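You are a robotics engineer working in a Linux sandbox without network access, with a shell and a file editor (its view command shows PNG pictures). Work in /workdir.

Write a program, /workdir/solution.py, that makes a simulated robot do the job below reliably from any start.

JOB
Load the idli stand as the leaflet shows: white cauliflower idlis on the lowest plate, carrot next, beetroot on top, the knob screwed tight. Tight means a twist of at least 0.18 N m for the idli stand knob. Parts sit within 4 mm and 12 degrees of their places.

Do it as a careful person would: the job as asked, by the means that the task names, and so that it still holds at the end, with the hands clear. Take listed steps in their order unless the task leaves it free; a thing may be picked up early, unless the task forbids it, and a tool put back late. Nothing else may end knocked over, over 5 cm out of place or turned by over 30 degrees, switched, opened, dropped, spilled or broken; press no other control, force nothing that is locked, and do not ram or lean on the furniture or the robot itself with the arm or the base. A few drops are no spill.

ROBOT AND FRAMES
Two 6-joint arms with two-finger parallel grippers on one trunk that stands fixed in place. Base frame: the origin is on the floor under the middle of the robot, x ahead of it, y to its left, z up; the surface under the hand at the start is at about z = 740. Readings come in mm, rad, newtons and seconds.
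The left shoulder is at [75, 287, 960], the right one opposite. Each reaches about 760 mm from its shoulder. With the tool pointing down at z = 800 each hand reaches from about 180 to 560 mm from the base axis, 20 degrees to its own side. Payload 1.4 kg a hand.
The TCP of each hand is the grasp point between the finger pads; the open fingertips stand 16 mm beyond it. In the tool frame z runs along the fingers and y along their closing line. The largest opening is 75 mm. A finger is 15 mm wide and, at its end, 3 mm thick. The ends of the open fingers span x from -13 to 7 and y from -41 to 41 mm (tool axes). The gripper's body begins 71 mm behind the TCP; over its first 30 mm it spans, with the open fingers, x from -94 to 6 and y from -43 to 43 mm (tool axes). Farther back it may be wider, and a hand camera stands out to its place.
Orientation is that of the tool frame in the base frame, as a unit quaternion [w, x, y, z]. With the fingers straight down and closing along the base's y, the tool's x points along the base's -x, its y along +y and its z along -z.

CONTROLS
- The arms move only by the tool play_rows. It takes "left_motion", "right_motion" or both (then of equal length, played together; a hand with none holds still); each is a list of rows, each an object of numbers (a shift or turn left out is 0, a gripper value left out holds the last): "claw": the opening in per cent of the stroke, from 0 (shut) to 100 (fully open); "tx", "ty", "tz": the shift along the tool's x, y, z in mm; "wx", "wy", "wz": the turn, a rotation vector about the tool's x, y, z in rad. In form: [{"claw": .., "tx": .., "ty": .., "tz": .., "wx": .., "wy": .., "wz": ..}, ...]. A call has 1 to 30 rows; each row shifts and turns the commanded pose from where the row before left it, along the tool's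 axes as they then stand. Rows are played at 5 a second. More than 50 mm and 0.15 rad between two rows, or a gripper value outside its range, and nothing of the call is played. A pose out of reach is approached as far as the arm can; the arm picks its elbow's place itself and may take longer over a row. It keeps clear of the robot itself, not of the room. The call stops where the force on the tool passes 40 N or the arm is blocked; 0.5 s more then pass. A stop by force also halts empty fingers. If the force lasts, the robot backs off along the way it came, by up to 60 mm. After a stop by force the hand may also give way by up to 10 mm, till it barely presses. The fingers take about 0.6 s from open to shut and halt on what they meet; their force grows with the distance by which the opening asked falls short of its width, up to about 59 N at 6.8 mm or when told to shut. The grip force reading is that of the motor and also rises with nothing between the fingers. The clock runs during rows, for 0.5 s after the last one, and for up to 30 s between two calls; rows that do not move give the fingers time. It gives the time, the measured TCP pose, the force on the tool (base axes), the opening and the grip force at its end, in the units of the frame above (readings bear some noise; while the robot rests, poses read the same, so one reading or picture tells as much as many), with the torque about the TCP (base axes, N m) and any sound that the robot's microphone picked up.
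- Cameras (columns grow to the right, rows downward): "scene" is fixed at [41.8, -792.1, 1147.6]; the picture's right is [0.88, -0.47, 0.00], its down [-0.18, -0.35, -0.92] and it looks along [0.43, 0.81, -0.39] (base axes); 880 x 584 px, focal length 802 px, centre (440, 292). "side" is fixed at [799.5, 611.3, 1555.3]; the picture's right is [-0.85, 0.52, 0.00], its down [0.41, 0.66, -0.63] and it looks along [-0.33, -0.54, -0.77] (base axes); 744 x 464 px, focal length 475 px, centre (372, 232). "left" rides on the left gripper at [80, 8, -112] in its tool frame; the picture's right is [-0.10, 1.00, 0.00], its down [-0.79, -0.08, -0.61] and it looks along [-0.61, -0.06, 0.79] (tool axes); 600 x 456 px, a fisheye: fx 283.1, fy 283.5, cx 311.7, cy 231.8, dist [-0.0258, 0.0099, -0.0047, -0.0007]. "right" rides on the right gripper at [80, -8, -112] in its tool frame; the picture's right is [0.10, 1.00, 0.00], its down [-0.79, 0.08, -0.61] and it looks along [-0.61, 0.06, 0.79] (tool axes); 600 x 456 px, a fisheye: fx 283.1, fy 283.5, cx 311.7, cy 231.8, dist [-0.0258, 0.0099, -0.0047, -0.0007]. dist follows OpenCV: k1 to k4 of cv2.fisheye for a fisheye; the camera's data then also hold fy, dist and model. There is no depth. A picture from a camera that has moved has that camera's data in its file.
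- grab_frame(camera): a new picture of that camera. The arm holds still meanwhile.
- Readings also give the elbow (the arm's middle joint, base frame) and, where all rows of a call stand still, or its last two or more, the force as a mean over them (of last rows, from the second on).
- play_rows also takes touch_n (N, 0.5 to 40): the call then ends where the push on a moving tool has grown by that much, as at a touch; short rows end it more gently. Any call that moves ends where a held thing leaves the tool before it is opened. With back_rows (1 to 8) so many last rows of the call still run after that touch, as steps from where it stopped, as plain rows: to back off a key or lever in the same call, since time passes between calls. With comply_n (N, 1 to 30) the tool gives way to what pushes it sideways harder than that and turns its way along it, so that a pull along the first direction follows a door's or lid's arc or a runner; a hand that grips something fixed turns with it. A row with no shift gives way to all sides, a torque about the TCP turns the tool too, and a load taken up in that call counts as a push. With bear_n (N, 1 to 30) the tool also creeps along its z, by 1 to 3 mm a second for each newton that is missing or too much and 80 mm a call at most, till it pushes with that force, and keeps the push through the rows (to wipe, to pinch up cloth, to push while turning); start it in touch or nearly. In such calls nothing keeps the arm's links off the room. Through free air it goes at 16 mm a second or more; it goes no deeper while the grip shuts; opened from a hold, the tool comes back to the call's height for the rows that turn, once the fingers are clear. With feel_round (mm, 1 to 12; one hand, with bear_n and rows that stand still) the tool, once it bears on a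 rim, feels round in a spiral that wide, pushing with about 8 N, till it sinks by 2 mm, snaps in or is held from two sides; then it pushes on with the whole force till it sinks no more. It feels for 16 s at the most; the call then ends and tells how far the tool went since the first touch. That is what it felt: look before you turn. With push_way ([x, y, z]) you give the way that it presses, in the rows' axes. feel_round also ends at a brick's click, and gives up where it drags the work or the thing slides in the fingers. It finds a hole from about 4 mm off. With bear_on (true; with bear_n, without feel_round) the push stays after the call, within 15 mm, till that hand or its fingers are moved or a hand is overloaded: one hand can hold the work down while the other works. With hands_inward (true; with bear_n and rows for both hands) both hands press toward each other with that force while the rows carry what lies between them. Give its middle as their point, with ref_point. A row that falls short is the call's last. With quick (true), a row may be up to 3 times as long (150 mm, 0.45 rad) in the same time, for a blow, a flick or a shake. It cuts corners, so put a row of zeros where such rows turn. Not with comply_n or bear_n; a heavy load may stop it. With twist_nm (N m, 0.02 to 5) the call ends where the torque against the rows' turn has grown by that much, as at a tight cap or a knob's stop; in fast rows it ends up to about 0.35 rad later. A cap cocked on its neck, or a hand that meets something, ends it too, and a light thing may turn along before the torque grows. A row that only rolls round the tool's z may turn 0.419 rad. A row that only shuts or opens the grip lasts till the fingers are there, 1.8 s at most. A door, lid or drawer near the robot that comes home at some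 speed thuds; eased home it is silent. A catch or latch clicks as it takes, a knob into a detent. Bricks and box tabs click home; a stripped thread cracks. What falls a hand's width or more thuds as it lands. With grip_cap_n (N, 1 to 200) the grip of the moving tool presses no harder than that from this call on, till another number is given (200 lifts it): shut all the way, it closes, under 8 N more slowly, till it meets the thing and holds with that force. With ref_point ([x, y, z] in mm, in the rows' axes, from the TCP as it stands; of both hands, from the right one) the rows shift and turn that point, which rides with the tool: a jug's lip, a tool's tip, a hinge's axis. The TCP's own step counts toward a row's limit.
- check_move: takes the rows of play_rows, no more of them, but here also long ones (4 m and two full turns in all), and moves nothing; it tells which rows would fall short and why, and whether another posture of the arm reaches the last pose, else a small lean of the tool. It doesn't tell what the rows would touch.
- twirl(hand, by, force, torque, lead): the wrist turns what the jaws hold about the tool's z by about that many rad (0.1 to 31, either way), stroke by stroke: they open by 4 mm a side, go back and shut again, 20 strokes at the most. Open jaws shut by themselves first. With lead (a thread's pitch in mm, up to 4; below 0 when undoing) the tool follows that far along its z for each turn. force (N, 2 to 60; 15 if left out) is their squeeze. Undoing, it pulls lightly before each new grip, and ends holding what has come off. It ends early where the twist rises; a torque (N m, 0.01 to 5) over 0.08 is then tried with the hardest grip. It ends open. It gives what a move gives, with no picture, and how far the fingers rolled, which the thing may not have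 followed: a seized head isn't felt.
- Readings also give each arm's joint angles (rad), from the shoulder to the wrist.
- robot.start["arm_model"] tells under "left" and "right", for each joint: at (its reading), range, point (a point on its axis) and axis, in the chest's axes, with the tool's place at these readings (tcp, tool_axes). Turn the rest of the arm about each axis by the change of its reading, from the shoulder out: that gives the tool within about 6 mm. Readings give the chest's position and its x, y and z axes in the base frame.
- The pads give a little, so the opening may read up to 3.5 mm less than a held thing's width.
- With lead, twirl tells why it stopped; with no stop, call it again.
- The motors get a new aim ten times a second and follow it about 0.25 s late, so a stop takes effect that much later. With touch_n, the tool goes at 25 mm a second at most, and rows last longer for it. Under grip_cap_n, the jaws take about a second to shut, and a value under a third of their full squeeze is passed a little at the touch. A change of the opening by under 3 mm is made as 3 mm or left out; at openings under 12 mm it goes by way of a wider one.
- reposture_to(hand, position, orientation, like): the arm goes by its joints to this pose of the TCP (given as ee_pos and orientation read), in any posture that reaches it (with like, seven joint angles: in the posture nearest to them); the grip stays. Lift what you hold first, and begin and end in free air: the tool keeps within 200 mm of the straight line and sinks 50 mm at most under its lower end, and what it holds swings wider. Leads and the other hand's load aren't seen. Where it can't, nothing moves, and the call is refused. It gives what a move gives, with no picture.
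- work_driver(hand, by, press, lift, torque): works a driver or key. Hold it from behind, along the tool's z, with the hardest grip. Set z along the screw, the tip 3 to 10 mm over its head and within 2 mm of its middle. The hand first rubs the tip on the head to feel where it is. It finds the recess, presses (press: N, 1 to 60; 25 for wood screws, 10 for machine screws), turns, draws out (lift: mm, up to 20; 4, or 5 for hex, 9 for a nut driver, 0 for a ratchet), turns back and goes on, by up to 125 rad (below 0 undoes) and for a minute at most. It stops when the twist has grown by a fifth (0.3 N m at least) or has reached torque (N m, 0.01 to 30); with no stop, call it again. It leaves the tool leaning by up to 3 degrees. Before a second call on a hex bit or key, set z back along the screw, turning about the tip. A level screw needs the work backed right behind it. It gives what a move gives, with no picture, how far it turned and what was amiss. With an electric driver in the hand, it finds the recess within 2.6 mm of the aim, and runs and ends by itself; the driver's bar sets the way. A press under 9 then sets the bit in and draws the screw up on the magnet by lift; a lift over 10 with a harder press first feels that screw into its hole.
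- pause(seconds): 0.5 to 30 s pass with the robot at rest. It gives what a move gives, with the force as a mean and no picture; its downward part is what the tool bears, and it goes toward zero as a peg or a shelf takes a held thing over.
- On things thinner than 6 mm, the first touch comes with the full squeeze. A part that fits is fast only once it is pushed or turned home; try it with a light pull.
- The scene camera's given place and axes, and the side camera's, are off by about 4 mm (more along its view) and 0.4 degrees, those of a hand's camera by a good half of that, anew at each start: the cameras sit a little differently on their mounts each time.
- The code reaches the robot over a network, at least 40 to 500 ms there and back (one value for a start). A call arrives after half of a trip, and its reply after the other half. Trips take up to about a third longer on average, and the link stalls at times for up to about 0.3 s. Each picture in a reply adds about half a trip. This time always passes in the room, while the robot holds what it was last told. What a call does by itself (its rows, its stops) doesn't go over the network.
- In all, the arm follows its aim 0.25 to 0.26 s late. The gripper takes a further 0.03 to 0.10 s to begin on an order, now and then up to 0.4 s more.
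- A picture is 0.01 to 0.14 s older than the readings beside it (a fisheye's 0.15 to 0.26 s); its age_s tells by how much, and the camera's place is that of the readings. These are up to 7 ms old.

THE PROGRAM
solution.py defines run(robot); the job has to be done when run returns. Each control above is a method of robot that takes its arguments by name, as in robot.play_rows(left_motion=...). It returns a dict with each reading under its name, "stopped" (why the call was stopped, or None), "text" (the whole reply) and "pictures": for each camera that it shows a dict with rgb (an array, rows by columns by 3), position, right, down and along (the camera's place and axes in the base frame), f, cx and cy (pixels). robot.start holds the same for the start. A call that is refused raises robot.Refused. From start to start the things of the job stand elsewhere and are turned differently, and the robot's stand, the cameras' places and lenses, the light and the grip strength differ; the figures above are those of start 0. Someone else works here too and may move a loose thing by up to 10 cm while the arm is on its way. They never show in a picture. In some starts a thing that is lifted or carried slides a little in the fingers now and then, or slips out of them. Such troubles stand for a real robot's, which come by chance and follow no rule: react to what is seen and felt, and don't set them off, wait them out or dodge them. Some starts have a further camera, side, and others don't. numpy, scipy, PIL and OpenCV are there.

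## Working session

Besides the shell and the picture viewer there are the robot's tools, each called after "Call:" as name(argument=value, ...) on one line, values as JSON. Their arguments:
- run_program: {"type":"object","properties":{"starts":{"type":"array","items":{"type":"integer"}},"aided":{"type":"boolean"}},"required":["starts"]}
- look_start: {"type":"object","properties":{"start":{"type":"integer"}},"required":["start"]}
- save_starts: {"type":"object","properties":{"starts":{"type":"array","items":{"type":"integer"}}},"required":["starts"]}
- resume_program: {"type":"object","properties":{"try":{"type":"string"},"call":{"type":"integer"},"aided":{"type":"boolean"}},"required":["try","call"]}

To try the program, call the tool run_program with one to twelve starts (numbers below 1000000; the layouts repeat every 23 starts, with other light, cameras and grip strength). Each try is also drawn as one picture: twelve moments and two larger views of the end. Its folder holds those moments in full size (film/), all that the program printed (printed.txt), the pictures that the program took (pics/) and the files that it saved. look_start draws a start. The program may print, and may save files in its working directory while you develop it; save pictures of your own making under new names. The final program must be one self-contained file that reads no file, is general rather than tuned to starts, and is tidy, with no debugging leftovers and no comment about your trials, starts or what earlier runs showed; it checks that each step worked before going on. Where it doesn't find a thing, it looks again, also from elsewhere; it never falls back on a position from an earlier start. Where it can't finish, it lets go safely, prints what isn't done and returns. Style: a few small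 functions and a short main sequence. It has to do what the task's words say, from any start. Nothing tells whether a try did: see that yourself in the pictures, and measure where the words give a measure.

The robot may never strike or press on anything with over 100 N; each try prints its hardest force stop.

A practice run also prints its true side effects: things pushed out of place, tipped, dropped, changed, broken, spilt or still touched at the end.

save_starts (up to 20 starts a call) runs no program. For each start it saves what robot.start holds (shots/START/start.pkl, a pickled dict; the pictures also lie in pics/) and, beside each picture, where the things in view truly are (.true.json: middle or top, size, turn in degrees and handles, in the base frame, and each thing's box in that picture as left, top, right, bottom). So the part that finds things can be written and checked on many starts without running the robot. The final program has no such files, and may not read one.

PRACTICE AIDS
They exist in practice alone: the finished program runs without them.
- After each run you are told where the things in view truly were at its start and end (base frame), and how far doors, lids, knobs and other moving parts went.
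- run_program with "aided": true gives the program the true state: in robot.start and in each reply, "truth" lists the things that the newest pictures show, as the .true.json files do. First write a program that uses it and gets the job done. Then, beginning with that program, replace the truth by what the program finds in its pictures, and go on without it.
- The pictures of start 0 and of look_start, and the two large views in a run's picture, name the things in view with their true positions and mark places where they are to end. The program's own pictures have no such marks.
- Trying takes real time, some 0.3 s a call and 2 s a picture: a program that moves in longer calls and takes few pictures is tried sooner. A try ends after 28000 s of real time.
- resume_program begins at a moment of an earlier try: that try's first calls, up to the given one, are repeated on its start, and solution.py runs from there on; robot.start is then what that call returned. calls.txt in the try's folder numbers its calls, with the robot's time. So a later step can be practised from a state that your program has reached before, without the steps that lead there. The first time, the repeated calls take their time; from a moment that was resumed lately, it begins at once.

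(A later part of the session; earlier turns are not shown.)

```bash
cd /workdir && wc -l src/*.py && cat src/a_head.py src/b_kin.py src/c_view.py
```

```text
   45 src/a_head.py
  104 src/b_kin.py
  276 src/c_view.py
  226 src/d_map.py
  174 src/e_arm.py
  105 src/f_plan.py
   56 src/f_seek.py
  291 src/g_hold.py
  288 src/h_job.py
 1565 total
"""Load the idli stand: spacers, plates and idlis in the leaflet's order, then the knob.

Lengths are in mm and angles in rad. The motors' readings are several degrees off, so all planning
is done in a map that the hand cameras build together with an estimate of each arm's errors.
"""
from collections import Counter, namedtuple
from contextlib import suppress
from functools import partial
from itertools import product

import cv2
import numpy as np
from scipy import ndimage
from scipy.linalg import block_diag
from scipy.spatial import cKDTree
from scipy.spatial.transform import Rotation

TABLE = 740.0
UP = np.array([0.0, 0.0, 1.0])
DEG = np.pi / 180
QUARTER = np.pi / 2

# The parts in the leaflet's order. An idli goes by its colour.
COLOURS = ('white', 'carrot', 'beetroot')
PARTS = ['foot', *(name for colour in COLOURS for name in ['spacer', 'plate'] + 4 * [colour]), 'spacer', 'knob']

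# Outline of each kind of thing on the table: radius, height, half thickness (0 for a flat ring).
SHAPES = {'plate': (81.2, 754.0, 0), 'foot': (61.2, 742.5, 0), 'idli': (26.4, 757.4, 13.6),
          'knob': (16.2, 765.0, 6.0), 'spacer': (11.3, 755.0, 0),
          'fallen knob': (25.0, 758.5, 0), 'fallen spacer': (13.5, 755.0, 0)}
TOPS = {'plate': 768.0, 'foot': 752.0, 'idli': 771.0, 'knob': 772.0, 'spacer': 756.0,
        'fallen knob': 775.0, 'fallen spacer': 762.0}
FALLEN = {'fallen knob': 'knob', 'fallen spacer': 'spacer'}  # parts that lie on their sides
ROD_TOP, FIRST_SEAT, KNOB_HEIGHT = 911.0, 750.0, 924.0
STACKED = {'spacer': 16.0, 'plate': 28.0, 'knob': 38.0}  # how much higher a part makes the stack


class Trouble(Exception):
    """A step did not work, but may be tried again."""


class Stuck(Exception):
    """The job cannot be finished."""


# ---------------------------------------------------------------- geometry of the arms

LOW = np.array([-2.583, -1.536, 0.55, -1.536, 0.035, -2.059])
HIGH = np.array([3.019, 2.059, 3.054, 1.536, 3.107, 2.059])
UPPER_ARM, FOREARM, FOREARM_BEND, WRIST, HAND = 264.0, 252.25, 0.2402, 74.0, np.array([44.0, 0, 166.3])


def rot(axis, angle):
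    """Turn about the x, y or z axis (0, 1, 2)."""
    i, j, R = (axis + 1) % 3, (axis + 2) % 3, np.eye(3)
    R[i, i] = R[j, j] = np.cos(angle)
    R[j, i] = np.sin(angle)
    R[i, j] = -R[j, i]
    return R


def turn(vector):
    return cv2.Rodrigues(np.array(vector, float))[0]


def turn_of(R):
    return Rotation.from_matrix(R).as_rotvec()


def wrap(angle, period=2 * np.pi):
    return (angle + period / 2) % period - period / 2


def ring(n):
    angles = np.arange(n) * 2 * np.pi / n
    return np.c_[np.cos(angles), np.sin(angles), np.zeros(n)]


def grid(spans, counts):
    """All points of an even grid around zero."""
    lines = [np.linspace(-span, span, n) for span, n in zip(spans, counts)]
    return np.stack(np.meshgrid(*lines), -1).reshape(-1, len(lines))


def apart(a, b):
    """Distance on the table."""
    return np.hypot(a[0] - b[0], a[1] - b[1])


def bearing(a, b):
    """Direction on the table from a to b."""
    return np.arctan2(b[1] - a[1], b[0] - a[0])


def tool(heading, lean=0.0):
    """Fingers down, the camera's side toward heading and raised by lean."""
    return rot(2, heading) @ rot(1, -lean) @ np.diag([1.0, -1.0, -1.0])


def shoulder(side):
    return np.array([60.0, 300.0 * side, 960.0])


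def forward(side, q):
    """The tool's place and axes, and the places of the joints between shoulder and hand."""
    R = rot(2, -side * q[0])
    joints = [shoulder(side) + 20 * R[:, 0]]
    for pitch, length in zip(np.cumsum(q[1:4]) - [0, FOREARM_BEND, 0], (UPPER_ARM, FOREARM, WRIST)):
        joints.append(joints[-1] + length * (R @ [np.sin(pitch), 0, np.cos(pitch)]))
    R = R @ rot(1, q[1:4].sum()) @ rot(0, -side * (q[4] - np.pi / 2)) @ rot(2, -side * q[5])
    return joints[-1] + R @ HAND, R, joints


def inverse(side, p, R):
    """Joint angles for a pose of the tool; the elbow is stretched where it is too far."""
    w = p - R @ HAND - shoulder(side)
    azimuth = np.arctan2(w[1], w[0])
    M = rot(2, -azimuth) @ R
    pitch, yaw = np.arctan2(M[0, 2], M[2, 2]) % (2 * np.pi), -np.arcsin(np.clip(M[1, 2], -1, 1))
    N = (rot(1, pitch) @ rot(0, yaw)).T @ M
    r, h = np.hypot(w[0], w[1]) - 20 - WRIST * np.sin(pitch), w[2] - WRIST * np.cos(pitch)
    bend = np.arccos(np.clip((r * r + h * h - UPPER_ARM ** 2 - FOREARM ** 2) / (2 * UPPER_ARM * FOREARM), -1, 1))
    lift = np.arctan2(r, h) - np.arctan2(FOREARM * np.sin(bend), UPPER_ARM + FOREARM * np.cos(bend))
    elbow = bend + FOREARM_BEND
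    return np.array([-side * azimuth, lift, elbow, pitch - lift - elbow, np.pi / 2 - side * yaw,
                     -side * np.arctan2(N[1, 0], N[0, 0])])


def leeway(q):
    """How far the joints are from their limits."""
    return min((q - LOW).min(), (HIGH - q).min())


def limited(q):
    """The nearest angles that the joints can take."""
    return np.clip(q, LOW + 0.02, HIGH - 0.02)


def weight_torques(side, q, load):
    """Rough torque (N m) of the arm's own weight and a load (N) on its four middle joints."""
    p, R, joints = forward(side, q)
    masses = [(1.3, (joints[0] + joints[1]) / 2), (1.0, (joints[1] + joints[2]) / 2), (0.6, joints[3]),
              (0.7, p - R @ [44, 0, 110]), (load / 9.8, p)]
    swung = rot(2, -side * q[0])
    axes = [swung[:, 1]] * 3 + [-side * (swung @ rot(1, q[1:4].sum()))[:, 0]]
    moments = [sum(m * (c - joint) for m, c in masses[i:]) for i, joint in enumerate(joints)]
    return np.array([9.8e-3 * (m[0] * a[1] - m[1] * a[0]) for m, a in zip(moments, axes)])


# ---------------------------------------------------------------- pictures

# For each kind, the band of radii that is not green and the band around it that is, in shares of its radius.
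BANDS = {'plate': (0.5, 0.92, 1.06, 1.25), 'foot': (0.4, 0.9, 1.08, 1.3), 'idli': (0, 0.8, 1.2, 1.5),
         'knob': (0, 0.8, 1.3, 1.7), 'spacer': (0.55, 0.95, 1.3, 1.9),
         'fallen knob': (0, 0.55, 0.9, 1.2), 'fallen spacer': (0, 0.6, 1.1, 1.6)}
# The steam holes of a plate whose square hole lies along the axes, and its cups.
DOTS = np.concatenate([np.array([[56, 0, 1], [65.6, 6.8, 1], [65.6, -6.8, 1], [73.6, 0, 1], [72.2, 14, 1],
                                 [72.2, -14, 1]]) @ rot(2, k * np.pi / 2) for k in range(4)])
CUPS = 48.5 * ring(8)[1::2] + 4 * UP


def island(mask, width):
    """The largest part of a mask that is at least that wide and does not reach its border."""
    wide = cv2.morphologyEx(np.uint8(mask), cv2.MORPH_OPEN, cv2.getStructuringElement(cv2.MORPH_ELLIPSE, (width, width)))
    labels = ndimage.label(np.pad(wide, 1, constant_values=1))[0][1:-1, 1:-1]
    return labels == 2 + np.bincount(labels.ravel(), minlength=3)[2:].argmax()


class Sighting:
    """A thing as fitted in one picture: quality is the share of its outline that fits, seen the share in view."""

    def __init__(self, kind, c, cov, quality=1.0, seen=1.0, axes=None):
        self.name, self.kind, self.c, self.cov = kind, kind, c, cov + 0.2 ** 2 * np.eye(3)
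        self.quality, self.seen, self.axes = quality, seen, axes


class View:
    """A hand camera's picture, with the camera's place t and axes R in the map."""

    def __init__(self, picture, mount, gap, load):
        self.lens, (self.t, self.R) = picture, mount
        self.rgb = cv2.GaussianBlur(picture['rgb'].astype(np.float32), (0, 0), 0.6)
        self.beside_fingers = self.free = self.beside_gripper(gap)
        if load is not None:
            self.free = cv2.fillConvexPoly(self.free.copy(), cv2.convexHull(np.int32(self.project(load))), 0)
        red, green, blue = cv2.split(self.rgb)
        other = (2 * red + blue) / 3
        ratio = (cv2.GaussianBlur(other, (0, 0), 0.7) + 2) / (cv2.GaussianBlur(green, (0, 0), 0.7) + 2)
        table = (self.beside_fingers > 0) & (ratio < 0.92) & (ratio > 0.6) & (blue > 0.62 * green) & (green > 45) & (red < green)
        usual, self.level = (np.median(ratio[table]), np.median(green[table])) if table.sum() > 200 else (0.8, 150)
        self.hue = ratio / usual - 1
        self.tint = (other - usual * green) / self.level
        self.grey = green / self.level
        dark = np.clip((0.45 - self.grey) / 0.1, 0, 1) * (self.hue > -0.08)
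        self.solid = np.maximum(np.clip((self.hue - 0.04) / 0.08, 0, 1), dark).astype(np.float32)
        self.black = self.solid * np.clip((0.8 - self.grey) / 0.2, 0, 1)
        self.spots = cKDTree(np.r_[self.dark_spots(), [[-99, -99]]])

    def project(self, points):
        X, lens = (np.asarray(points) - self.t) @ self.R, self.lens
        r = np.hypot(X[..., 0], X[..., 1]) + 1e-9
        angle = np.minimum(np.arctan2(r, X[..., 2]), 1.5)
        scale = angle * np.polyval([*lens['dist'][::-1], 1], angle * angle) / r
        return np.stack([lens['f'] * scale * X[..., 0] + lens['cx'], lens['fy'] * scale * X[..., 1] + lens['cy']], -1)

    @staticmethod
    def at(image, pixels):
        """The image's values at these pixels."""
        flat = np.asarray(pixels, np.float32).reshape(len(pixels), -1, 2)
        values = cv2.remap(image, flat[..., 0], flat[..., 1], cv2.INTER_LINEAR)
        return values.reshape(pixels.shape[:-1] + image.shape[2:])

    def beside_gripper(self, gap):
        """1 where the picture shows the room, 0 on the gripper and the lens's dark border."""
        mask = np.zeros(self.rgb.shape[:2], np.uint8)
        finger = np.array([[7, 0, 16], [7, 3, 16], [7, 7, -5], [7, 29, -48], [7, 29, -64], [-90, 20, -64],
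                           [-90, -1, -64], [-5, 0, 16]]) + [0, gap / 2, 0]
        body = [[7, y, -56] for y in np.linspace(-44, 44, 5)] + [[7, 44, -200], [7, -44, -200]]
        for part in (finger, finger * [1, -1, 1], body):
            cv2.fillPoly(mask, [np.int32(self.project(part))], 1)
        rows, columns = np.indices(mask.shape)
        mask[np.hypot(columns - self.lens['cx'], rows - self.lens['cy']) > 1.04 * self.lens['f']] = 1
        mask[[0, -1]] = mask[:, [0, -1]] = 1
        return 1 - cv2.dilate(mask, np.ones((7, 7), np.uint8)).astype(np.float32)

    def outline(self, kind, c):
        """Points on the outline that such a thing has with its middle at c."""
        radius, _, half = SHAPES[kind]
        circle = ring(96 if radius > 40 else 40)
        if kind != 'idli':  # a drum: its lower rim where the wall shows, else its upper one
            hidden = np.tanh(6 * (circle @ (c - self.t) + radius) / np.linalg.norm(c - self.t))
            return c + radius * circle + half * np.outer(hidden, UP)
        size = np.array([radius, radius, half])
        eye = (self.t - c) / size
        distance = np.linalg.norm(eye)
        eye = eye / distance
        across = np.cross(eye, [0.3, 0.9, 0])
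        across /= np.linalg.norm(across)
        rim = circle @ np.array([across, np.cross(eye, across), eye])
        return c + size * (eye / distance + np.sqrt(max(1 - distance ** -2, 0.01)) * rim)

    @staticmethod
    def normals(pixels):
        """The outward directions of a closed line of pixels."""
        along = np.roll(pixels, -1, 0) - np.roll(pixels, 1, 0)
        normals = np.c_[along[:, 1], -along[:, 0]] / (np.linalg.norm(along, axis=1)[:, None] + 1e-9)
        return normals * np.sign(np.sum(normals * (pixels - pixels.mean(0))))

    def edges(self, kind, c, reach):
        """Where the thing gives way to the ground near its expected outline: pixels, normals, found, in view."""
        pixels = self.project(self.outline(kind, c))
        normals, steps = self.normals(pixels), np.arange(-reach - 3, reach + 3.01, 0.5)
        rays = pixels[:, None] + steps[:, None] * normals[:, None]
        value, thing = (-self.grey, self.black) if kind == 'knob' else (self.tint, self.solid)
        value, ground, free = self.at(value, rays), 1 - self.at(thing, rays), self.at(self.free, rays) > 0.5
        drop = value[:, 4:-8] + value[:, 5:-7] - value[:, 7:-5] - value[:, 8:-4]
        i, k = np.arange(len(rays)), np.argmax(drop * (0.05 + ground[:, 12:]) * (1.05 - ground[:, 3:-9]), 1)
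        for _ in range(2):
            k = np.clip(k, 1, drop.shape[1] - 2)
            k += np.argmax([drop[i, k - 1], drop[i, k], drop[i, k + 1]], 0) - 1
        k = np.clip(k, 1, drop.shape[1] - 2)
        before, peak, after = drop[i, k - 1], drop[i, k], drop[i, k + 1]
        offset = steps[k + 6] + 0.5 * np.clip(0.5 * (before - after) / np.minimum(before - 2 * peak + after, -1e-6), -1, 1)
        seen = free[:, len(steps) // 2]
        found = seen & free[i, k + 6] & (ground[i, k + 12] > 0.4) & (peak > 0.03)
        return pixels + offset[:, None] * normals, normals, found, seen

    def fit(self, kind, guess, rough=6.0, slack=6.0):
        """Fit the outline from a guess that is about rough off on the table and slack in height."""
        c = np.array(guess, float)
        scale = self.lens['f'] / np.linalg.norm(c - self.t)
        for reach in (np.clip(round(rough * scale), 4, 16), 4, 3):
            pixels, normals, found, seen = self.edges(kind, c, reach)
            if found.mean() < 0.25:
                return None
            for tolerance in (reach / 2, reach / 4, 0.6, 0.6):
                errors = [np.sum((self.project(self.outline(kind, c + d)) - pixels) * normals, 1) for d in 0.1 * np.eye(4, 3)]
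                error = errors.pop()
                J = 10 * (errors - error).T
                weights = found / (1 + (error / tolerance) ** 2) ** 2
                c -= np.linalg.solve(J.T @ (weights[:, None] * J) + np.diag([1e-3, 1e-3, slack ** -2]),
                                     J.T @ (weights * error) + UP * (c - guess) / slack ** 2)
            if np.linalg.norm(c - guess) > 3 * (rough + slack):
                return None
        good = found & (abs(error) < 1 + 0.01 * SHAPES[kind][0] * scale)
        if good.mean() < 0.25:
            return None
        J = np.c_[J, np.ones(len(J))][good]
        cov = np.linalg.inv(J.T @ J * 100 / len(good) + np.diag([1e-4, 1e-4, 1e-4, 0.4 ** -2]))[:3, :3]
        return Sighting(kind, c, cov, good.sum() / max(seen.sum(), 1), seen.mean())

    def fallen(self, kind, guess):
        """A sighting of a knob or a spacer that lies on its side near the guess, or None."""
        cells = np.r_[guess[:2], 759] + grid([36, 36, 0], (73, 73, 1)).reshape(73, 73, 3)
        solid, black, grey, free = (self.at(m, self.project(cells)) for m in (self.solid, self.black, self.grey, self.free))
        head = island((black > 0.5) | (free < 0.5), 13)
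        steel = island((solid - black > 0.5) | (free < 0.5), 7 if head.any() else 11)
        if kind == 'fallen knob' and 400 < head.sum() < 1100 and 50 < steel.sum() < 300:
            c, collar = cells[head].mean(0), cells[steel].mean(0)
            yaw, fits = bearing(collar, c), 15 < apart(collar, c) < 23
        elif kind == 'fallen spacer' and not head.any() and 160 < steel.sum() < 380:
            along_y, along_x = np.gradient(grey)
            stripes = (along_x + 1j * along_y)[ndimage.binary_erosion(steel, iterations=3)] ** 2  # they run along its axis
            c, yaw = cells[steel].mean(0), np.angle(-stripes.sum()) / 2
            fits = abs(stripes.sum()) > 0.75 * abs(stripes).sum() and 13 < np.ptp(cells[steel] @ rot(2, yaw)[:, 0]) < 21
        else:
            return None
        c, around = np.r_[c[:2], SHAPES[kind][1]], self.project(c + 1.4 * SHAPES[kind][0] * ring(24))
        if fits and self.at(self.solid * self.free, around).mean() < 0.13 and apart(c, self.t) < self.t[2] - c[2]:
            return Sighting(kind, c, 4 * np.eye(3) + np.outer(c - self.t, c - self.t) / 100, axes=rot(2, yaw))
        return None

    def inside(self, image, c, radius):
        """The image's median over a level disc, or None where the disc is mostly hidden."""
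        pixels = self.project(c + np.concatenate([radius * k * ring(12) for k in (0.3, 0.65, 1)]))
        free = self.at(self.free, pixels) > 0.5
        return np.median(self.at(image, pixels)[free], 0) if free.mean() > 0.5 else None

    def colour(self, c, radius=15):
        """'white', 'carrot', 'beetroot', 'dark' or 'green' around c; None where hidden."""
        rgb = self.inside(self.rgb, c, radius)
        if rgb is None:
            return None
        red, green, blue = rgb / self.level
        if red > 1.5 * green and blue > 0.9 * green:
            return 'beetroot'
        if red > 1.15 * green and blue < 0.75 * green:
            return 'carrot'
        if self.inside(self.solid, c, radius) < 0.5:
            return 'green'
        return 'dark' if green < 0.6 else 'white'

    def guesses(self, searched, step=2.5):
        """Places where a disc stands out from the green, for each searched (kind, height)."""
        span = min(1.9 * (self.t[2] - TABLE), 480)
        line, height = np.arange(-span, span, step), 754.0
        cells = np.stack([*np.meshgrid(self.t[0] + line, self.t[1] + line), np.full((len(line),) * 2, height)], -1)
        pixels = self.project(cells)
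        free = self.at(self.free, pixels)
        solid = self.at(self.solid, pixels) * free
        for kind, z in searched:
            bands, least = BANDS[kind], 0.3 if kind == 'spacer' else 0.5
            shrink = (self.t[2] - z) / (self.t[2] - height)
            if shrink < 0.35:
                continue
            radius = SHAPES[kind][0] / shrink / step
            n = int(radius * bands[3]) + 1
            distance = np.hypot(*np.mgrid[-n:n + 1, -n:n + 1]) / radius
            discs = [np.float32((distance >= a) & (distance <= b)) for a, b in (bands[:2], bands[2:])]
            shown, filled = ([cv2.filter2D(m, -1, d / d.sum(), borderType=0) for d in discs] for m in (free, solid))
            score = (filled[0] / (shown[0] + 0.02) - filled[1] / (shown[1] + 0.02)) * (np.minimum(*shown) > 0.35)
            for c in cells[(score > least) & (score == ndimage.maximum_filter(score, int(1.2 * radius) | 1))]:
                yield kind, self.t + (c - self.t) * shrink

    def sightings(self, expected, searched, slack):
        """The things that show well, from the expected (kind, place) and from a search of the picture."""
        found = []
        for i, (kind, guess) in enumerate([*expected, *self.guesses(searched)]):
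            radius, _, half = SHAPES[kind]
            if any(apart(guess, s.c) < SHAPES[s.kind][0] for s in found) or apart(guess, self.t) > 2.2 * (self.t[2] - guess[2]):
                continue
            s = self.fallen(kind, guess) if kind in FALLEN else self.fit(kind, guess, 4 + 0.08 * radius, slack)
            if s and (s.quality < 0.7 or s.seen < 0.5):
                s = s if i < len(expected) and s.quality > 0.55 and s.seen > 0.3 and apart(s.c, guess) < 6 else None
            if kind == 'plate':
                s = self.level_plate(s.c if s else guess, 1.5 if s else 7.5) or s
            if s and abs(s.c[2] - guess[2]) < 2.5 * slack:
                colour = self.colour(s.c + 0.6 * half * UP, 0.6 * radius)
                if colour in {'idli': COLOURS, 'knob': ('dark', 'white')}.get(kind, [colour]):
                    s.name = colour if kind == 'idli' else kind
                    found.append(s)
        self.raw = found  #dev
        for s in found: s.t, s.R = self.t, self.R  #dev
        return found

    def locate(self, rims, span):
        """The level shift that puts these closed lines on the best edges, whatever is behind, and how good those are."""
        image = (np.log(self.rgb + 20) @ [[0, 0, 1.5], [1, 3, -1.5], [0, -3, 0]]).astype(np.float32)
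        points, shift = np.concatenate(rims), np.zeros(3)
        normals = 1.2 * np.concatenate([self.normals(self.project(rim)) for rim in rims])
        for reach in (span, 0.7):
            shifts = shift + grid([reach, reach, 0], (25, 25, 1))
            pixels = self.project(points + shifts[:, None])
            step = np.linalg.norm(self.at(image, pixels - normals) - self.at(image, pixels + normals), axis=-1)
            free = self.at(self.beside_fingers, pixels)
            score = (free * np.tanh(step / 0.25)).sum(1) / (free.sum(1) + 4)
            shift = shifts[score.argmax()]
        return shift, score.max()

    def dark_spots(self):
        """The middles of the small dark spots in the picture."""
        around = cv2.morphologyEx(self.grey, cv2.MORPH_CLOSE, cv2.getStructuringElement(cv2.MORPH_ELLIPSE, (13, 13)))
        depth = cv2.GaussianBlur(1 - self.grey / (around + 0.05), (0, 0), 1.2) * self.beside_fingers
        labels, _ = ndimage.label((depth > 0.17) & (depth > 0.6 * cv2.dilate(depth, np.ones((7, 7), np.uint8))))
        small = [i + 1 for i, box in enumerate(ndimage.find_objects(labels)) if max(labels[box].shape) < 13]
        return np.reshape(ndimage.center_of_mass(depth, labels, small), (-1, 2))[:, ::-1]

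    def plate(self, c, axes, guesses, spread):
        """A sighting of a plate by its steam holes, or None.

        The guesses are shifts and turns from c and axes; spread tells how large these usually are."""
        def holes(x):
            turns = Rotation.from_rotvec(x[..., 3:]).as_matrix() @ axes
            return self.project(c + x[..., None, :3] + DOTS @ turns.swapaxes(-1, -2))
        x = guesses[np.minimum(self.spots.query(holes(guesses), distance_upper_bound=6)[0], 6).sum(1).argmin()]
        for tolerance in (3, 3, 2, 2, 1.5, 1, 1):
            pixels = holes(x + np.r_[np.diag(spread) / 100, [np.zeros(6)]])
            errors, nearest = self.spots.query(pixels[-1])
            weights = np.repeat(1 / (1 + (errors / tolerance) ** 2) ** 2, 2)
            J = 100 * (pixels[:-1] - pixels[-1]).reshape(6, -1)
            cov = np.linalg.inv(J * weights @ J.T + 0.2 * np.eye(6))
            x = x + spread * (cov @ (J @ (weights * (self.spots.data[nearest] - pixels[-1]).ravel()) - 0.2 * x / spread))
        if (errors < 1.2).sum() >= 10:
            return Sighting('plate', c + x[:3], (cov * np.outer(spread, spread))[:3, :3], axes=turn(x[3:]) @ axes)
        return None

    def level_plate(self, c, span):
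        """A sighting of a level plate within span of c, however it is turned; None where its holes do not show."""
        if np.linalg.norm(c - self.t) > 320 or self.inside(self.grey, c, 60) is None:
            return None
        count = round(span / 1.5) + 1
        return self.plate(c, np.eye(3), grid([span, span, 0, 0, 0, QUARTER / 2], (count, count, 1, 1, 1, 41)),
                          np.array([6, 6, 6, 0.01, 0.01, 1]))
```

```bash
cd /workdir && cat src/d_map.py src/e_arm.py
```

```text
# ---------------------------------------------------------------- the map and the arms' errors

# An arm's errors: joint offsets, what is left of them near the present posture, bending under
# weight, shift and tilt of its mount, and shift and turn of its camera.
OFFSET, LOCAL, BENDING, SHIFT, TILT, CAMERA_SHIFT, CAMERA_TURN = map(
    slice, (0, 6, 12, 16, 19, 21, 24), (6, 12, 16, 19, 21, 24, 27))
USUAL_ERRORS = np.r_[0, 0.008, np.zeros(10), 0.0008, 0.0005, 0.008, 0.012, 0, 0, -3, 0, -0.018, 0, 0, -2, np.zeros(3)]
ERROR_SPREAD = np.r_[0.008, 0.01, 0.01, 0.055, 0.04, 0.055, 0.002, 0.0015, 0.0015, 0.004, 0.004, 0.005,
                     0.0006, 0.0012, 0.004, 0.01, 14, 7, 5, 0.005, 0.008, 2.5, 2.5, 3, 0.004, 0.004, 0.002]
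ERRORS = len(USUAL_ERRORS)
CELL = 4.0
CELLS = np.stack(np.meshgrid(np.arange(140, 760, CELL), np.arange(-640, 640, CELL), [TABLE], indexing='ij'), -1)[:, :, 0]
OUTWARD = np.array([[1, 0, 0], [0, 1, 0], [0, -1, 0]])  # ahead, left and right


class Thing:
    """A thing in the map."""

    def __init__(self, world, name):
        self.world, self.name, self.kind = world, name, 'idli' if name in COLOURS else name
        self.slot = np.arange(len(world.x), len(world.x) + 3)
        self.sightings, self.last_seen, self.yaw, self.failed_headings = 0, -1, None, []

    @property
    def c(self):
        return self.world.x[self.slot]

    @property
    def in_view(self):
        """Whether the newest picture shows it."""
        return self.last_seen == self.world.looks

    def yaw_after(self, start, end):
        """Its yaw once a hand that took it at one heading has turned to another."""
        return end if self.yaw is None else self.yaw + end - start

    def doubt(self, heading):
        """Note that it could not be taken at this heading, so that it is looked at again."""
        self.sightings = min(self.sightings - 1, 2)
        self.failed_headings.append(heading)

    def note(self, sighting, counts):
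        self.sightings, self.last_seen = self.sightings + counts, self.world.looks
        if sighting.axes is not None:
            yaw = np.arctan2(sighting.axes[1, 0], sighting.axes[0, 0])
            self.yaw = yaw if self.yaw is None or self.kind in FALLEN else self.yaw + wrap(yaw - self.yaw, QUARTER)


class World:
    """A Kalman filter over both arms' errors and the places of the things."""

    def __init__(self):
        self.x, self.P = np.tile(USUAL_ERRORS, 2), np.diag(np.tile(ERROR_SPREAD, 2) ** 2)
        self.things, self.looks, self.todo = [], 0, [*PARTS, 'tightening']
        self.bare = np.zeros(CELLS.shape[:2])  # above zero where the table shows
        self.extent = np.array([620.0, 400, 400])  # how far outward nothing stands but the job's things
        self.site = self.stand = None  # the stand's place of work; once it is there, its foot or top plate
        self.seat, self.filled = FIRST_SEAT, []  # the top of the stack on the rod; the top plate's cups in use

    def loose(self, *names):
        """The well-seen things with these names that lie on the table, the nearest to the site first."""
        things = [t for t in self.things if t.name in names and t.sightings > 1 and t is not self.stand]
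        return things if self.site is None else sorted(things, key=lambda t: apart(t.c, self.site))

    @property
    def stand_lost(self):
        """Whether the stand is gone from its place, or has yet to be seen there again."""
        return self.stand and not (self.stand in self.things and self.stand.sightings)

    def missing(self):
        """The names of the parts that are still needed and not in the map."""
        lost = [self.stand.name] if self.stand_lost else []
        found = [FALLEN.get(t.name, t.name) for t in self.loose(*PARTS, *FALLEN)]
        return Counter(n for n in self.todo if n in PARTS) - Counter(found) + Counter(lost)

    def cup(self, index):
        """The middle of an idli that sits in this cup of the top plate."""
        return self.stand.c + rot(2, self.stand.yaw) @ CUPS[index]

    def add(self, name, c, spread=(60, 60, 0.5)):
        thing = Thing(self, name)
        self.x, self.P = np.r_[self.x, c], np.pad(self.P, (0, 3))
        self.P[thing.slot, thing.slot] = np.square(spread)
        self.things.append(thing)
        return thing

    def forget(self, thing):
        self.things = [t for t in self.things if t is not thing]

    def loosen(self, thing, spread):
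        """Allow for the thing having been nudged."""
        self.P[thing.slot[:2], thing.slot[:2]] += spread ** 2

    def fade(self, slot, keep, spread):
        """Forget part of what is known about these states."""
        self.x[slot] *= keep
        self.P[slot] *= keep
        self.P[:, slot] *= keep
        self.P[slot, slot] += (1 - keep ** 2) * spread ** 2

    def compare(self, pairs, arm, view, sway, blur):
        """For (thing, sighting) pairs: how they differ, how that depends on the state, and its noise."""
        H, noise = np.zeros((3 * len(pairs), len(self.x))), np.zeros((3 * len(pairs),) * 2)
        for i, (thing, s) in enumerate(pairs):
            rows = slice(3 * i, 3 * i + 3)
            H[rows, arm.slot] = -sway[:3] - np.cross(sway[3:].T, s.c - view.t).T
            H[rows, thing.slot] = np.eye(3)
            noise[rows, rows] = s.cov * blur ** 2
        return np.ravel([s.c - thing.c for thing, s in pairs]), H, noise

    def correct(self, difference, H, noise):
        gain = np.linalg.solve(H @ self.P @ H.T + noise, H @ self.P).T
        self.x = self.x + gain @ difference
        self.P = self.P - gain @ H @ self.P
        self.P = (self.P + self.P.T) / 2

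    def pair_up(self, sightings, reach):
        """Pair sightings with known things within reach, by the shift on which most of them agree."""
        near = [(t, s) for s in sightings for t in self.things if t.name == s.name and np.linalg.norm(t.c - s.c) < reach]
        offsets = np.reshape([(s.c - t.c)[:2] for t, s in near], (-1, 2))
        gaps = np.linalg.norm(offsets - np.r_[[[0, 0]], offsets][:, None], axis=2)
        gaps = gaps[np.argmax((gaps < 18).sum(1) + 2 * (np.arange(len(gaps)) == 0))]
        pairs = {}
        for i in gaps.argsort():
            thing, s = near[i]
            if gaps[i] < 40 and thing not in pairs and s not in pairs.values():
                pairs[thing] = s
        return list(pairs.items())

    def agreeing(self, pairs, compare):
        """The pairs without those that disagree with the others or with what is known."""
        pairs = list(pairs)
        while pairs:
            difference, H, noise = compare(pairs)
            W = np.linalg.inv(H @ self.P @ H.T + noise)
            pulls = (W @ difference).reshape(-1, 3)
            misfits = [p @ np.linalg.solve(W[3 * i:3 * i + 3, 3 * i:3 * i + 3], p) for i, p in enumerate(pulls)]
            if max(misfits) < 25:
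                break
            pairs.pop(np.argmax(misfits))
        return pairs

    def find(self, arm, view, sway):
        """The sightings in a picture, and the (kind, height) that it was searched for."""
        lift = sway[2] + np.cross(sway[3:].T, 150 * view.R[:, 2])[:, 2]
        slack = 4 + 2 * np.sqrt(lift @ self.P[np.ix_(arm.slot, arm.slot)] @ lift)
        searched = [(kind, SHAPES[kind][1]) for kind in SHAPES if kind not in FALLEN or FALLEN[kind] in self.missing()]
        if self.stand and self.stand.kind == 'plate':
            searched.insert(0, ('plate', self.stand.c[2]))
        expected = sorted(((t.kind, t.c) for t in self.things), key=lambda e: (-SHAPES[e[0]][0], -e[1][2]))
        return [s for s in view.sightings(expected, searched, slack) if distances(s.c).min() < CELL], searched

    def take_in(self, arm, view, blur):
        """Correct the map by a picture; with a blur above 1 only roughly."""
        view.t, view.R, sway = arm.camera()
        sightings, searched = self.find(arm, view, sway)
        compare = partial(self.compare, arm=arm, view=view, sway=sway, blur=blur)
        pairs = self.pair_up(sightings, 35 if blur == 1 else 110)
        if 2 * len(self.agreeing(pairs, compare)) < sum(apart(t.c, s.c) < 15 for t, s in pairs):
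            self.P[arm.slot, arm.slot] += (0.2 * ERROR_SPREAD) ** 2  # it is the arm that is off, not the things
            dev.log('   doubt arm', [s.c - t.c for t, s in pairs])  #dev
        unmoved, owners = dict(self.agreeing(pairs, compare)), {s: t for t, s in pairs}
        for s in sightings:
            if s.quality > 0.8 and s.seen > 0.6 and owners.get(s) not in unmoved:
                if s in owners:
                    self.loosen(owners[s], 30)
                    dev.log('   nudged', s.name, s.c - owners[s].c)  #dev
                else:
                    heights = [SHAPES[s.kind][1], *(z for kind, z in searched if kind == s.kind)]
                    height = min(heights, key=lambda z: abs(z - s.c[2]))
                    pairs.append((self.add(s.name, [*s.c[:2], height]), s))
        pairs = self.agreeing(pairs, compare)
        if pairs:
            self.correct(*compare(pairs))
        for thing, s in pairs:
            thing.note(s, blur == 1)
            if thing.sightings > 2:
                self.extent = np.maximum(self.extent, OUTWARD @ thing.c + SHAPES[thing.kind][0] + [25, 90, 90])
        view.t, view.R, _ = arm.camera()
        self.prune(view)
        view.pairs = pairs  #dev

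    def prune(self, view):
        """Forget things where the picture shows bare green or another thing."""
        shown = [t for t in self.things if t.in_view]
        for thing in self.things:
            radius = SHAPES[thing.kind][0]
            if thing not in shown:
                replaced = any(apart(t.c, thing.c) < 0.7 * (radius + SHAPES[t.kind][0]) for t in shown)
                cover = view.inside(view.solid, thing.c, 0.8 * radius)
                gone = cover is not None and cover < 0.1 and apart(thing.c, view.t) < view.t[2] - TABLE
                if replaced or gone:
                    self.forget(thing)
                    dev.log('   pruned', thing.name, thing.c, thing.sightings, replaced)  #dev
        if self.stand and self.stand not in self.things:
            self.follow_stand()

    def follow_stand(self):
        """If the stand shows elsewhere, take that for its place."""
        for thing in self.things:
            if thing.name == self.stand.name and abs(thing.c[2] - self.stand.c[2]) < 12:
                thing.yaw = self.stand.yaw if thing.yaw is None else thing.yaw
                self.stand = thing

    def note_table(self, view):
        """Vote for each cell of the table on whether it is bare but for the steel parts; newer pictures count for more."""
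        pixels = view.project(CELLS)
        shown = (np.linalg.norm(CELLS - view.t, axis=-1) < 2.2 * (view.t[2] - TABLE)) & (view.at(view.free, pixels) > 0.5)
        green = (abs(view.at(view.hue, pixels) + 0.02) < 0.08) & (view.at(view.grey, pixels) > 0.45)
        self.bare = np.where(shown, 0.75 * self.bare + green - 0.5, self.bare)
        for thing in self.things:
            if thing.kind != 'idli' and thing.sightings > 1:
                self.bare[distances(thing.c) < SHAPES[thing.kind][0] + 8] = 2

    def room(self):
        """For each cell, how far the bare table reaches around it."""
        patches = ndimage.label(self.bare <= 0)[0]
        taken = (patches > 0) & (np.bincount(patches.ravel())[patches] > 150)  # smaller ones are what the parts hid
        return CELL * ndimage.distance_transform_edt(np.pad(~taken, 1))[1:-1, 1:-1]


def distances(c):
    """From each cell of the table to c."""
    return np.hypot(CELLS[..., 0] - c[0], CELLS[..., 1] - c[1])


# ---------------------------------------------------------------- moving an arm

FRICTION = np.array([0.003, 0.012, 0.008, 0.008, 0.008, 0.0065])  # how far each joint trails its aim
PLAY = np.array([0.0027, 0, 0, 0, 0.001, 0.0012])  # of the gears that no weight holds to one side
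STIFFNESS = 1000 * np.array([80, 80, 80, 10, 10, 10])  # N mm per rad
PAD = np.array([0.0, 0.0, 9.0])  # where the fingers hold things, in the tool's axes


class Arm:
    """One arm. Poses are those of its pads in the map; q is what the motors read, aim what they are told."""

    def __init__(self, robot, name, world):
        self.robot, self.name, self.world = robot, name, world
        self.side = 1 if name == 'left' else -1
        self.slot = np.arange(ERRORS) + (ERRORS if name == 'right' else 0)
        self.q = self.aim = self.q_looked = np.delete(robot.start[name + '_joint angles'], 2)
        self.play, self.friction, self.weight, self.held = np.zeros(6), FRICTION, 0.0, None
        self.note(robot.start)
        p, R, _ = forward(self.side, self.q)
        camera = robot.start['pictures'][name]
        axes = Rotation.from_matrix(np.transpose([camera[k] for k in ('right', 'down', 'along')])).as_matrix()
        self.mount = R.T @ (camera['position'] - p) - PAD, R.T @ axes

    def pass_through(self, q):
        self.q, self.play = q, np.clip(self.play + q - self.q, -PLAY, PLAY)

    def note(self, reply):
        """Take over the readings of a reply."""
        self.pass_through(np.delete(reply[self.name + '_joint angles'], 2))
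        self.gap, self.twist = reply[self.name + '_finger_gap'], reply[self.name + '_wrist_torque'][2]
        self.reply = reply  #dev

    def pose(self, q=None, errors=None):
        """Where the pads truly are, and the tool's axes, when the motors read q."""
        e = self.world.x[self.slot] if errors is None else errors
        q = self.q if q is None else q
        true = q + e[OFFSET] + e[LOCAL] - np.clip(self.play + q - self.q, -PLAY, PLAY)
        true[1:5] += e[BENDING] * weight_torques(self.side, q, self.weight)
        p, R, _ = forward(self.side, true)
        tilt, base = turn([*e[TILT], 0]), shoulder(self.side)
        return base + e[SHIFT] + tilt @ (p + R @ PAD - base), tilt @ R

    def solve(self, p, R):
        """What the motors have to read for this pose."""
        e, base = self.world.x[self.slot], shoulder(self.side)
        tilt = turn([*e[TILT], 0])
        q = inverse(self.side, base + (p - R @ PAD - base - e[SHIFT]) @ tilt, tilt.T @ R) - e[OFFSET] - e[LOCAL]
        q[1:5] -= e[BENDING] * weight_torques(self.side, q, self.weight)
        return q + np.clip(self.play + 5 * (q - self.q + self.play), -PLAY, PLAY)

    def reach(self, c):
        """How far from the shoulder a place lies."""
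        return apart(c, shoulder(self.side))

    def levers(self, q):
        """How the tool moves with each joint: a row a joint."""
        return np.array([forward(self.side, q + d)[0] - forward(self.side, q - d)[0] for d in np.eye(6) / 200]) * 100

    def sag(self, q):
        """How far the aim has to lead for the soft joints to bear the load."""
        return self.weight * self.levers(q)[:, 2] / STIFFNESS

    def camera_on_hand(self, e):
        return self.mount[0] + e[CAMERA_SHIFT], turn(e[CAMERA_TURN]) @ self.mount[1]

    def camera(self):
        """The camera's place and axes, and how both sway with each of the arm's errors."""
        def place(e):
            (p, R), (t, S) = self.pose(errors=e), self.camera_on_hand(e)
            return p + R @ t, R @ S
        errors = self.world.x[self.slot]
        t, R = place(errors)
        sway = [np.r_[u - t, turn_of(S @ R.T)] for u, S in map(place, errors + np.diag(ERROR_SPREAD / 100))]
        return t, R, np.array(sway).T * 100 / ERROR_SPREAD

    def look(self):
        """Take a picture and correct the map by it."""
        world, picture = self.world, self.robot.grab_frame(camera=self.name)['pictures'][self.name]
        world.fade(self.slot[LOCAL], 0.9 * np.exp(-np.linalg.norm(self.q - self.q_looked)), ERROR_SPREAD[LOCAL])
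        self.q_looked, world.looks = self.q, world.looks + 1
        t, R = self.camera_on_hand(world.x[self.slot])
        view = View(picture, (t + PAD, R), self.gap, self.held.hull() + PAD if self.held else None)
        doubt = np.sqrt(np.diag(world.P)[self.slot[OFFSET]]).max()
        for blur in (10, 4, 1) if doubt > 0.015 else (1,):
            world.take_in(self, view, blur)
        world.note_table(view)
        if self.held:
            self.held.measure(view, *self.pose())
        dev.looked(self, view)  #dev
        return view

    def jump(self, q):
        """Go to these readings by the joints, which also makes the aim known again."""
        p, R, _ = forward(self.side, q)
        orientation = np.roll(Rotation.from_matrix(R).as_quat(), 1).tolist()
        try:
            self.note(self.robot.reposture_to(hand=self.name, position=p.tolist(), orientation=orientation))
            self.aim = q
        except self.robot.Refused:
            self.aim = self.q

    def play_rows(self, aims, claw=None, **options):
        """Send the motors through these aims, a row for each."""
        for start in range(0, len(aims), 30):
            rows, (p, R, _) = [], forward(self.side, self.aim)
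            for aim in aims[start:start + 30]:
                next_p, next_R, _ = forward(self.side, aim)
                step = np.r_[R.T @ (next_p - p), turn_of(R.T @ next_R)]
                rows.append(dict(zip(('tx', 'ty', 'tz', 'wx', 'wy', 'wz'), step.tolist())))
                p, R = next_p, next_R
            if claw is not None:
                rows[0]['claw'] = claw
            reply = self.robot.play_rows(**{self.name + '_motion': rows}, **options)
            if len(rows) > 6 and not reply['stopped']:
                for passed in aims[start:start + len(rows) - 3]:
                    self.pass_through(passed + np.clip(self.q - passed, -FRICTION, FRICTION))
            self.aim = aim
            self.note(reply)
            self.check(reply['stopped'])

    def check(self, stopped):
        """Raise Trouble if a move was stopped or the load is gone."""
        if stopped:
            self.jump(self.q)
        if self.held and self.gap < self.held.width - 4:
            load, self.held, self.weight = self.held, None, 0.0
            raise Trouble(f'the {load.kind} slipped out of the fingers')
        if stopped:
            raise Trouble(stopped)

    def follow(self, path, step=40.0):
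        """Go through these readings in rows no longer than step, leading each joint by its friction."""
        aims, q, aim = [], self.q, self.aim
        lead = np.clip(self.aim - self.q - self.sag(self.q), -2.5 * self.friction, 2.5 * self.friction)
        for goal in path:
            way, far = np.sign(goal - q), abs(goal - q)
            needed = way * np.where(far > 0.015, self.friction, np.maximum(self.friction, way * lead))
            lead = np.where(far > 0.001, needed, np.clip(lead, -0.7 * self.friction, 0.7 * self.friction))
            change = np.clip(goal + lead + self.sag(goal), LOW, HIGH) - aim
            poses = [forward(self.side, aim + k * change) for k in np.linspace(0, 1, 5)]
            size = max(max(np.linalg.norm(b[0] - a[0]) / step, np.linalg.norm(turn_of(a[1].T @ b[1])) / 0.135)
                       for a, b in zip(poses, poses[1:]))
            aims += [aim + k * change for k in np.linspace(0, 1, int(4 * size) + 2)[1:]]
            q, aim = goal, aim + change
        self.play_rows(aims + aims[-1:])
        trailing = np.clip(way * (aim - self.q - self.sag(self.q)), 0.4 * FRICTION, 2 * FRICTION)
        self.friction = self.friction + 0.2 * (far > 0.04) * (trailing - self.friction)

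    def line(self, p, R):
        """Move straight to p, slowing down toward it."""
        way = p - self.pose()[0]
        path = [self.solve(p - share ** 2 * way, R) for share in np.linspace(1, 0, 5 + int(np.linalg.norm(way) / 25))[1:]]
        if min(map(leeway, path)) < -0.02:
            raise Trouble('a pose is out of reach')
        self.follow(path, 38)

    def settle(self, p, R, within=1.2, height=1.8):
        """Nudge the tool until it is at the pose; the last bit with the wrist, which moves most finely."""
        for _ in range(6):
            at, axes = self.pose()
            dev.log('   settle', at - p, turn_of(axes @ R.T) / DEG)  #dev
            if abs(at[2] - p[2]) > height or apart(at, p) > 3 + within or np.linalg.norm(turn_of(axes.T @ R)) > 0.02:
                self.follow([self.solve(p, R)])
            elif apart(at, p) > within:
                nudge = np.linalg.solve(self.levers(self.q)[3:5, :2].T, (p - at)[:2])
                self.follow([self.q + np.r_[0, 0, 0, nudge, 0]])
            else:
                return

    def grip(self, opening, **options):
        """Open or shut the fingers to this width."""
        self.play_rows([self.aim], claw=float(np.clip(opening / 0.75, 0, 100)), **options)
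```

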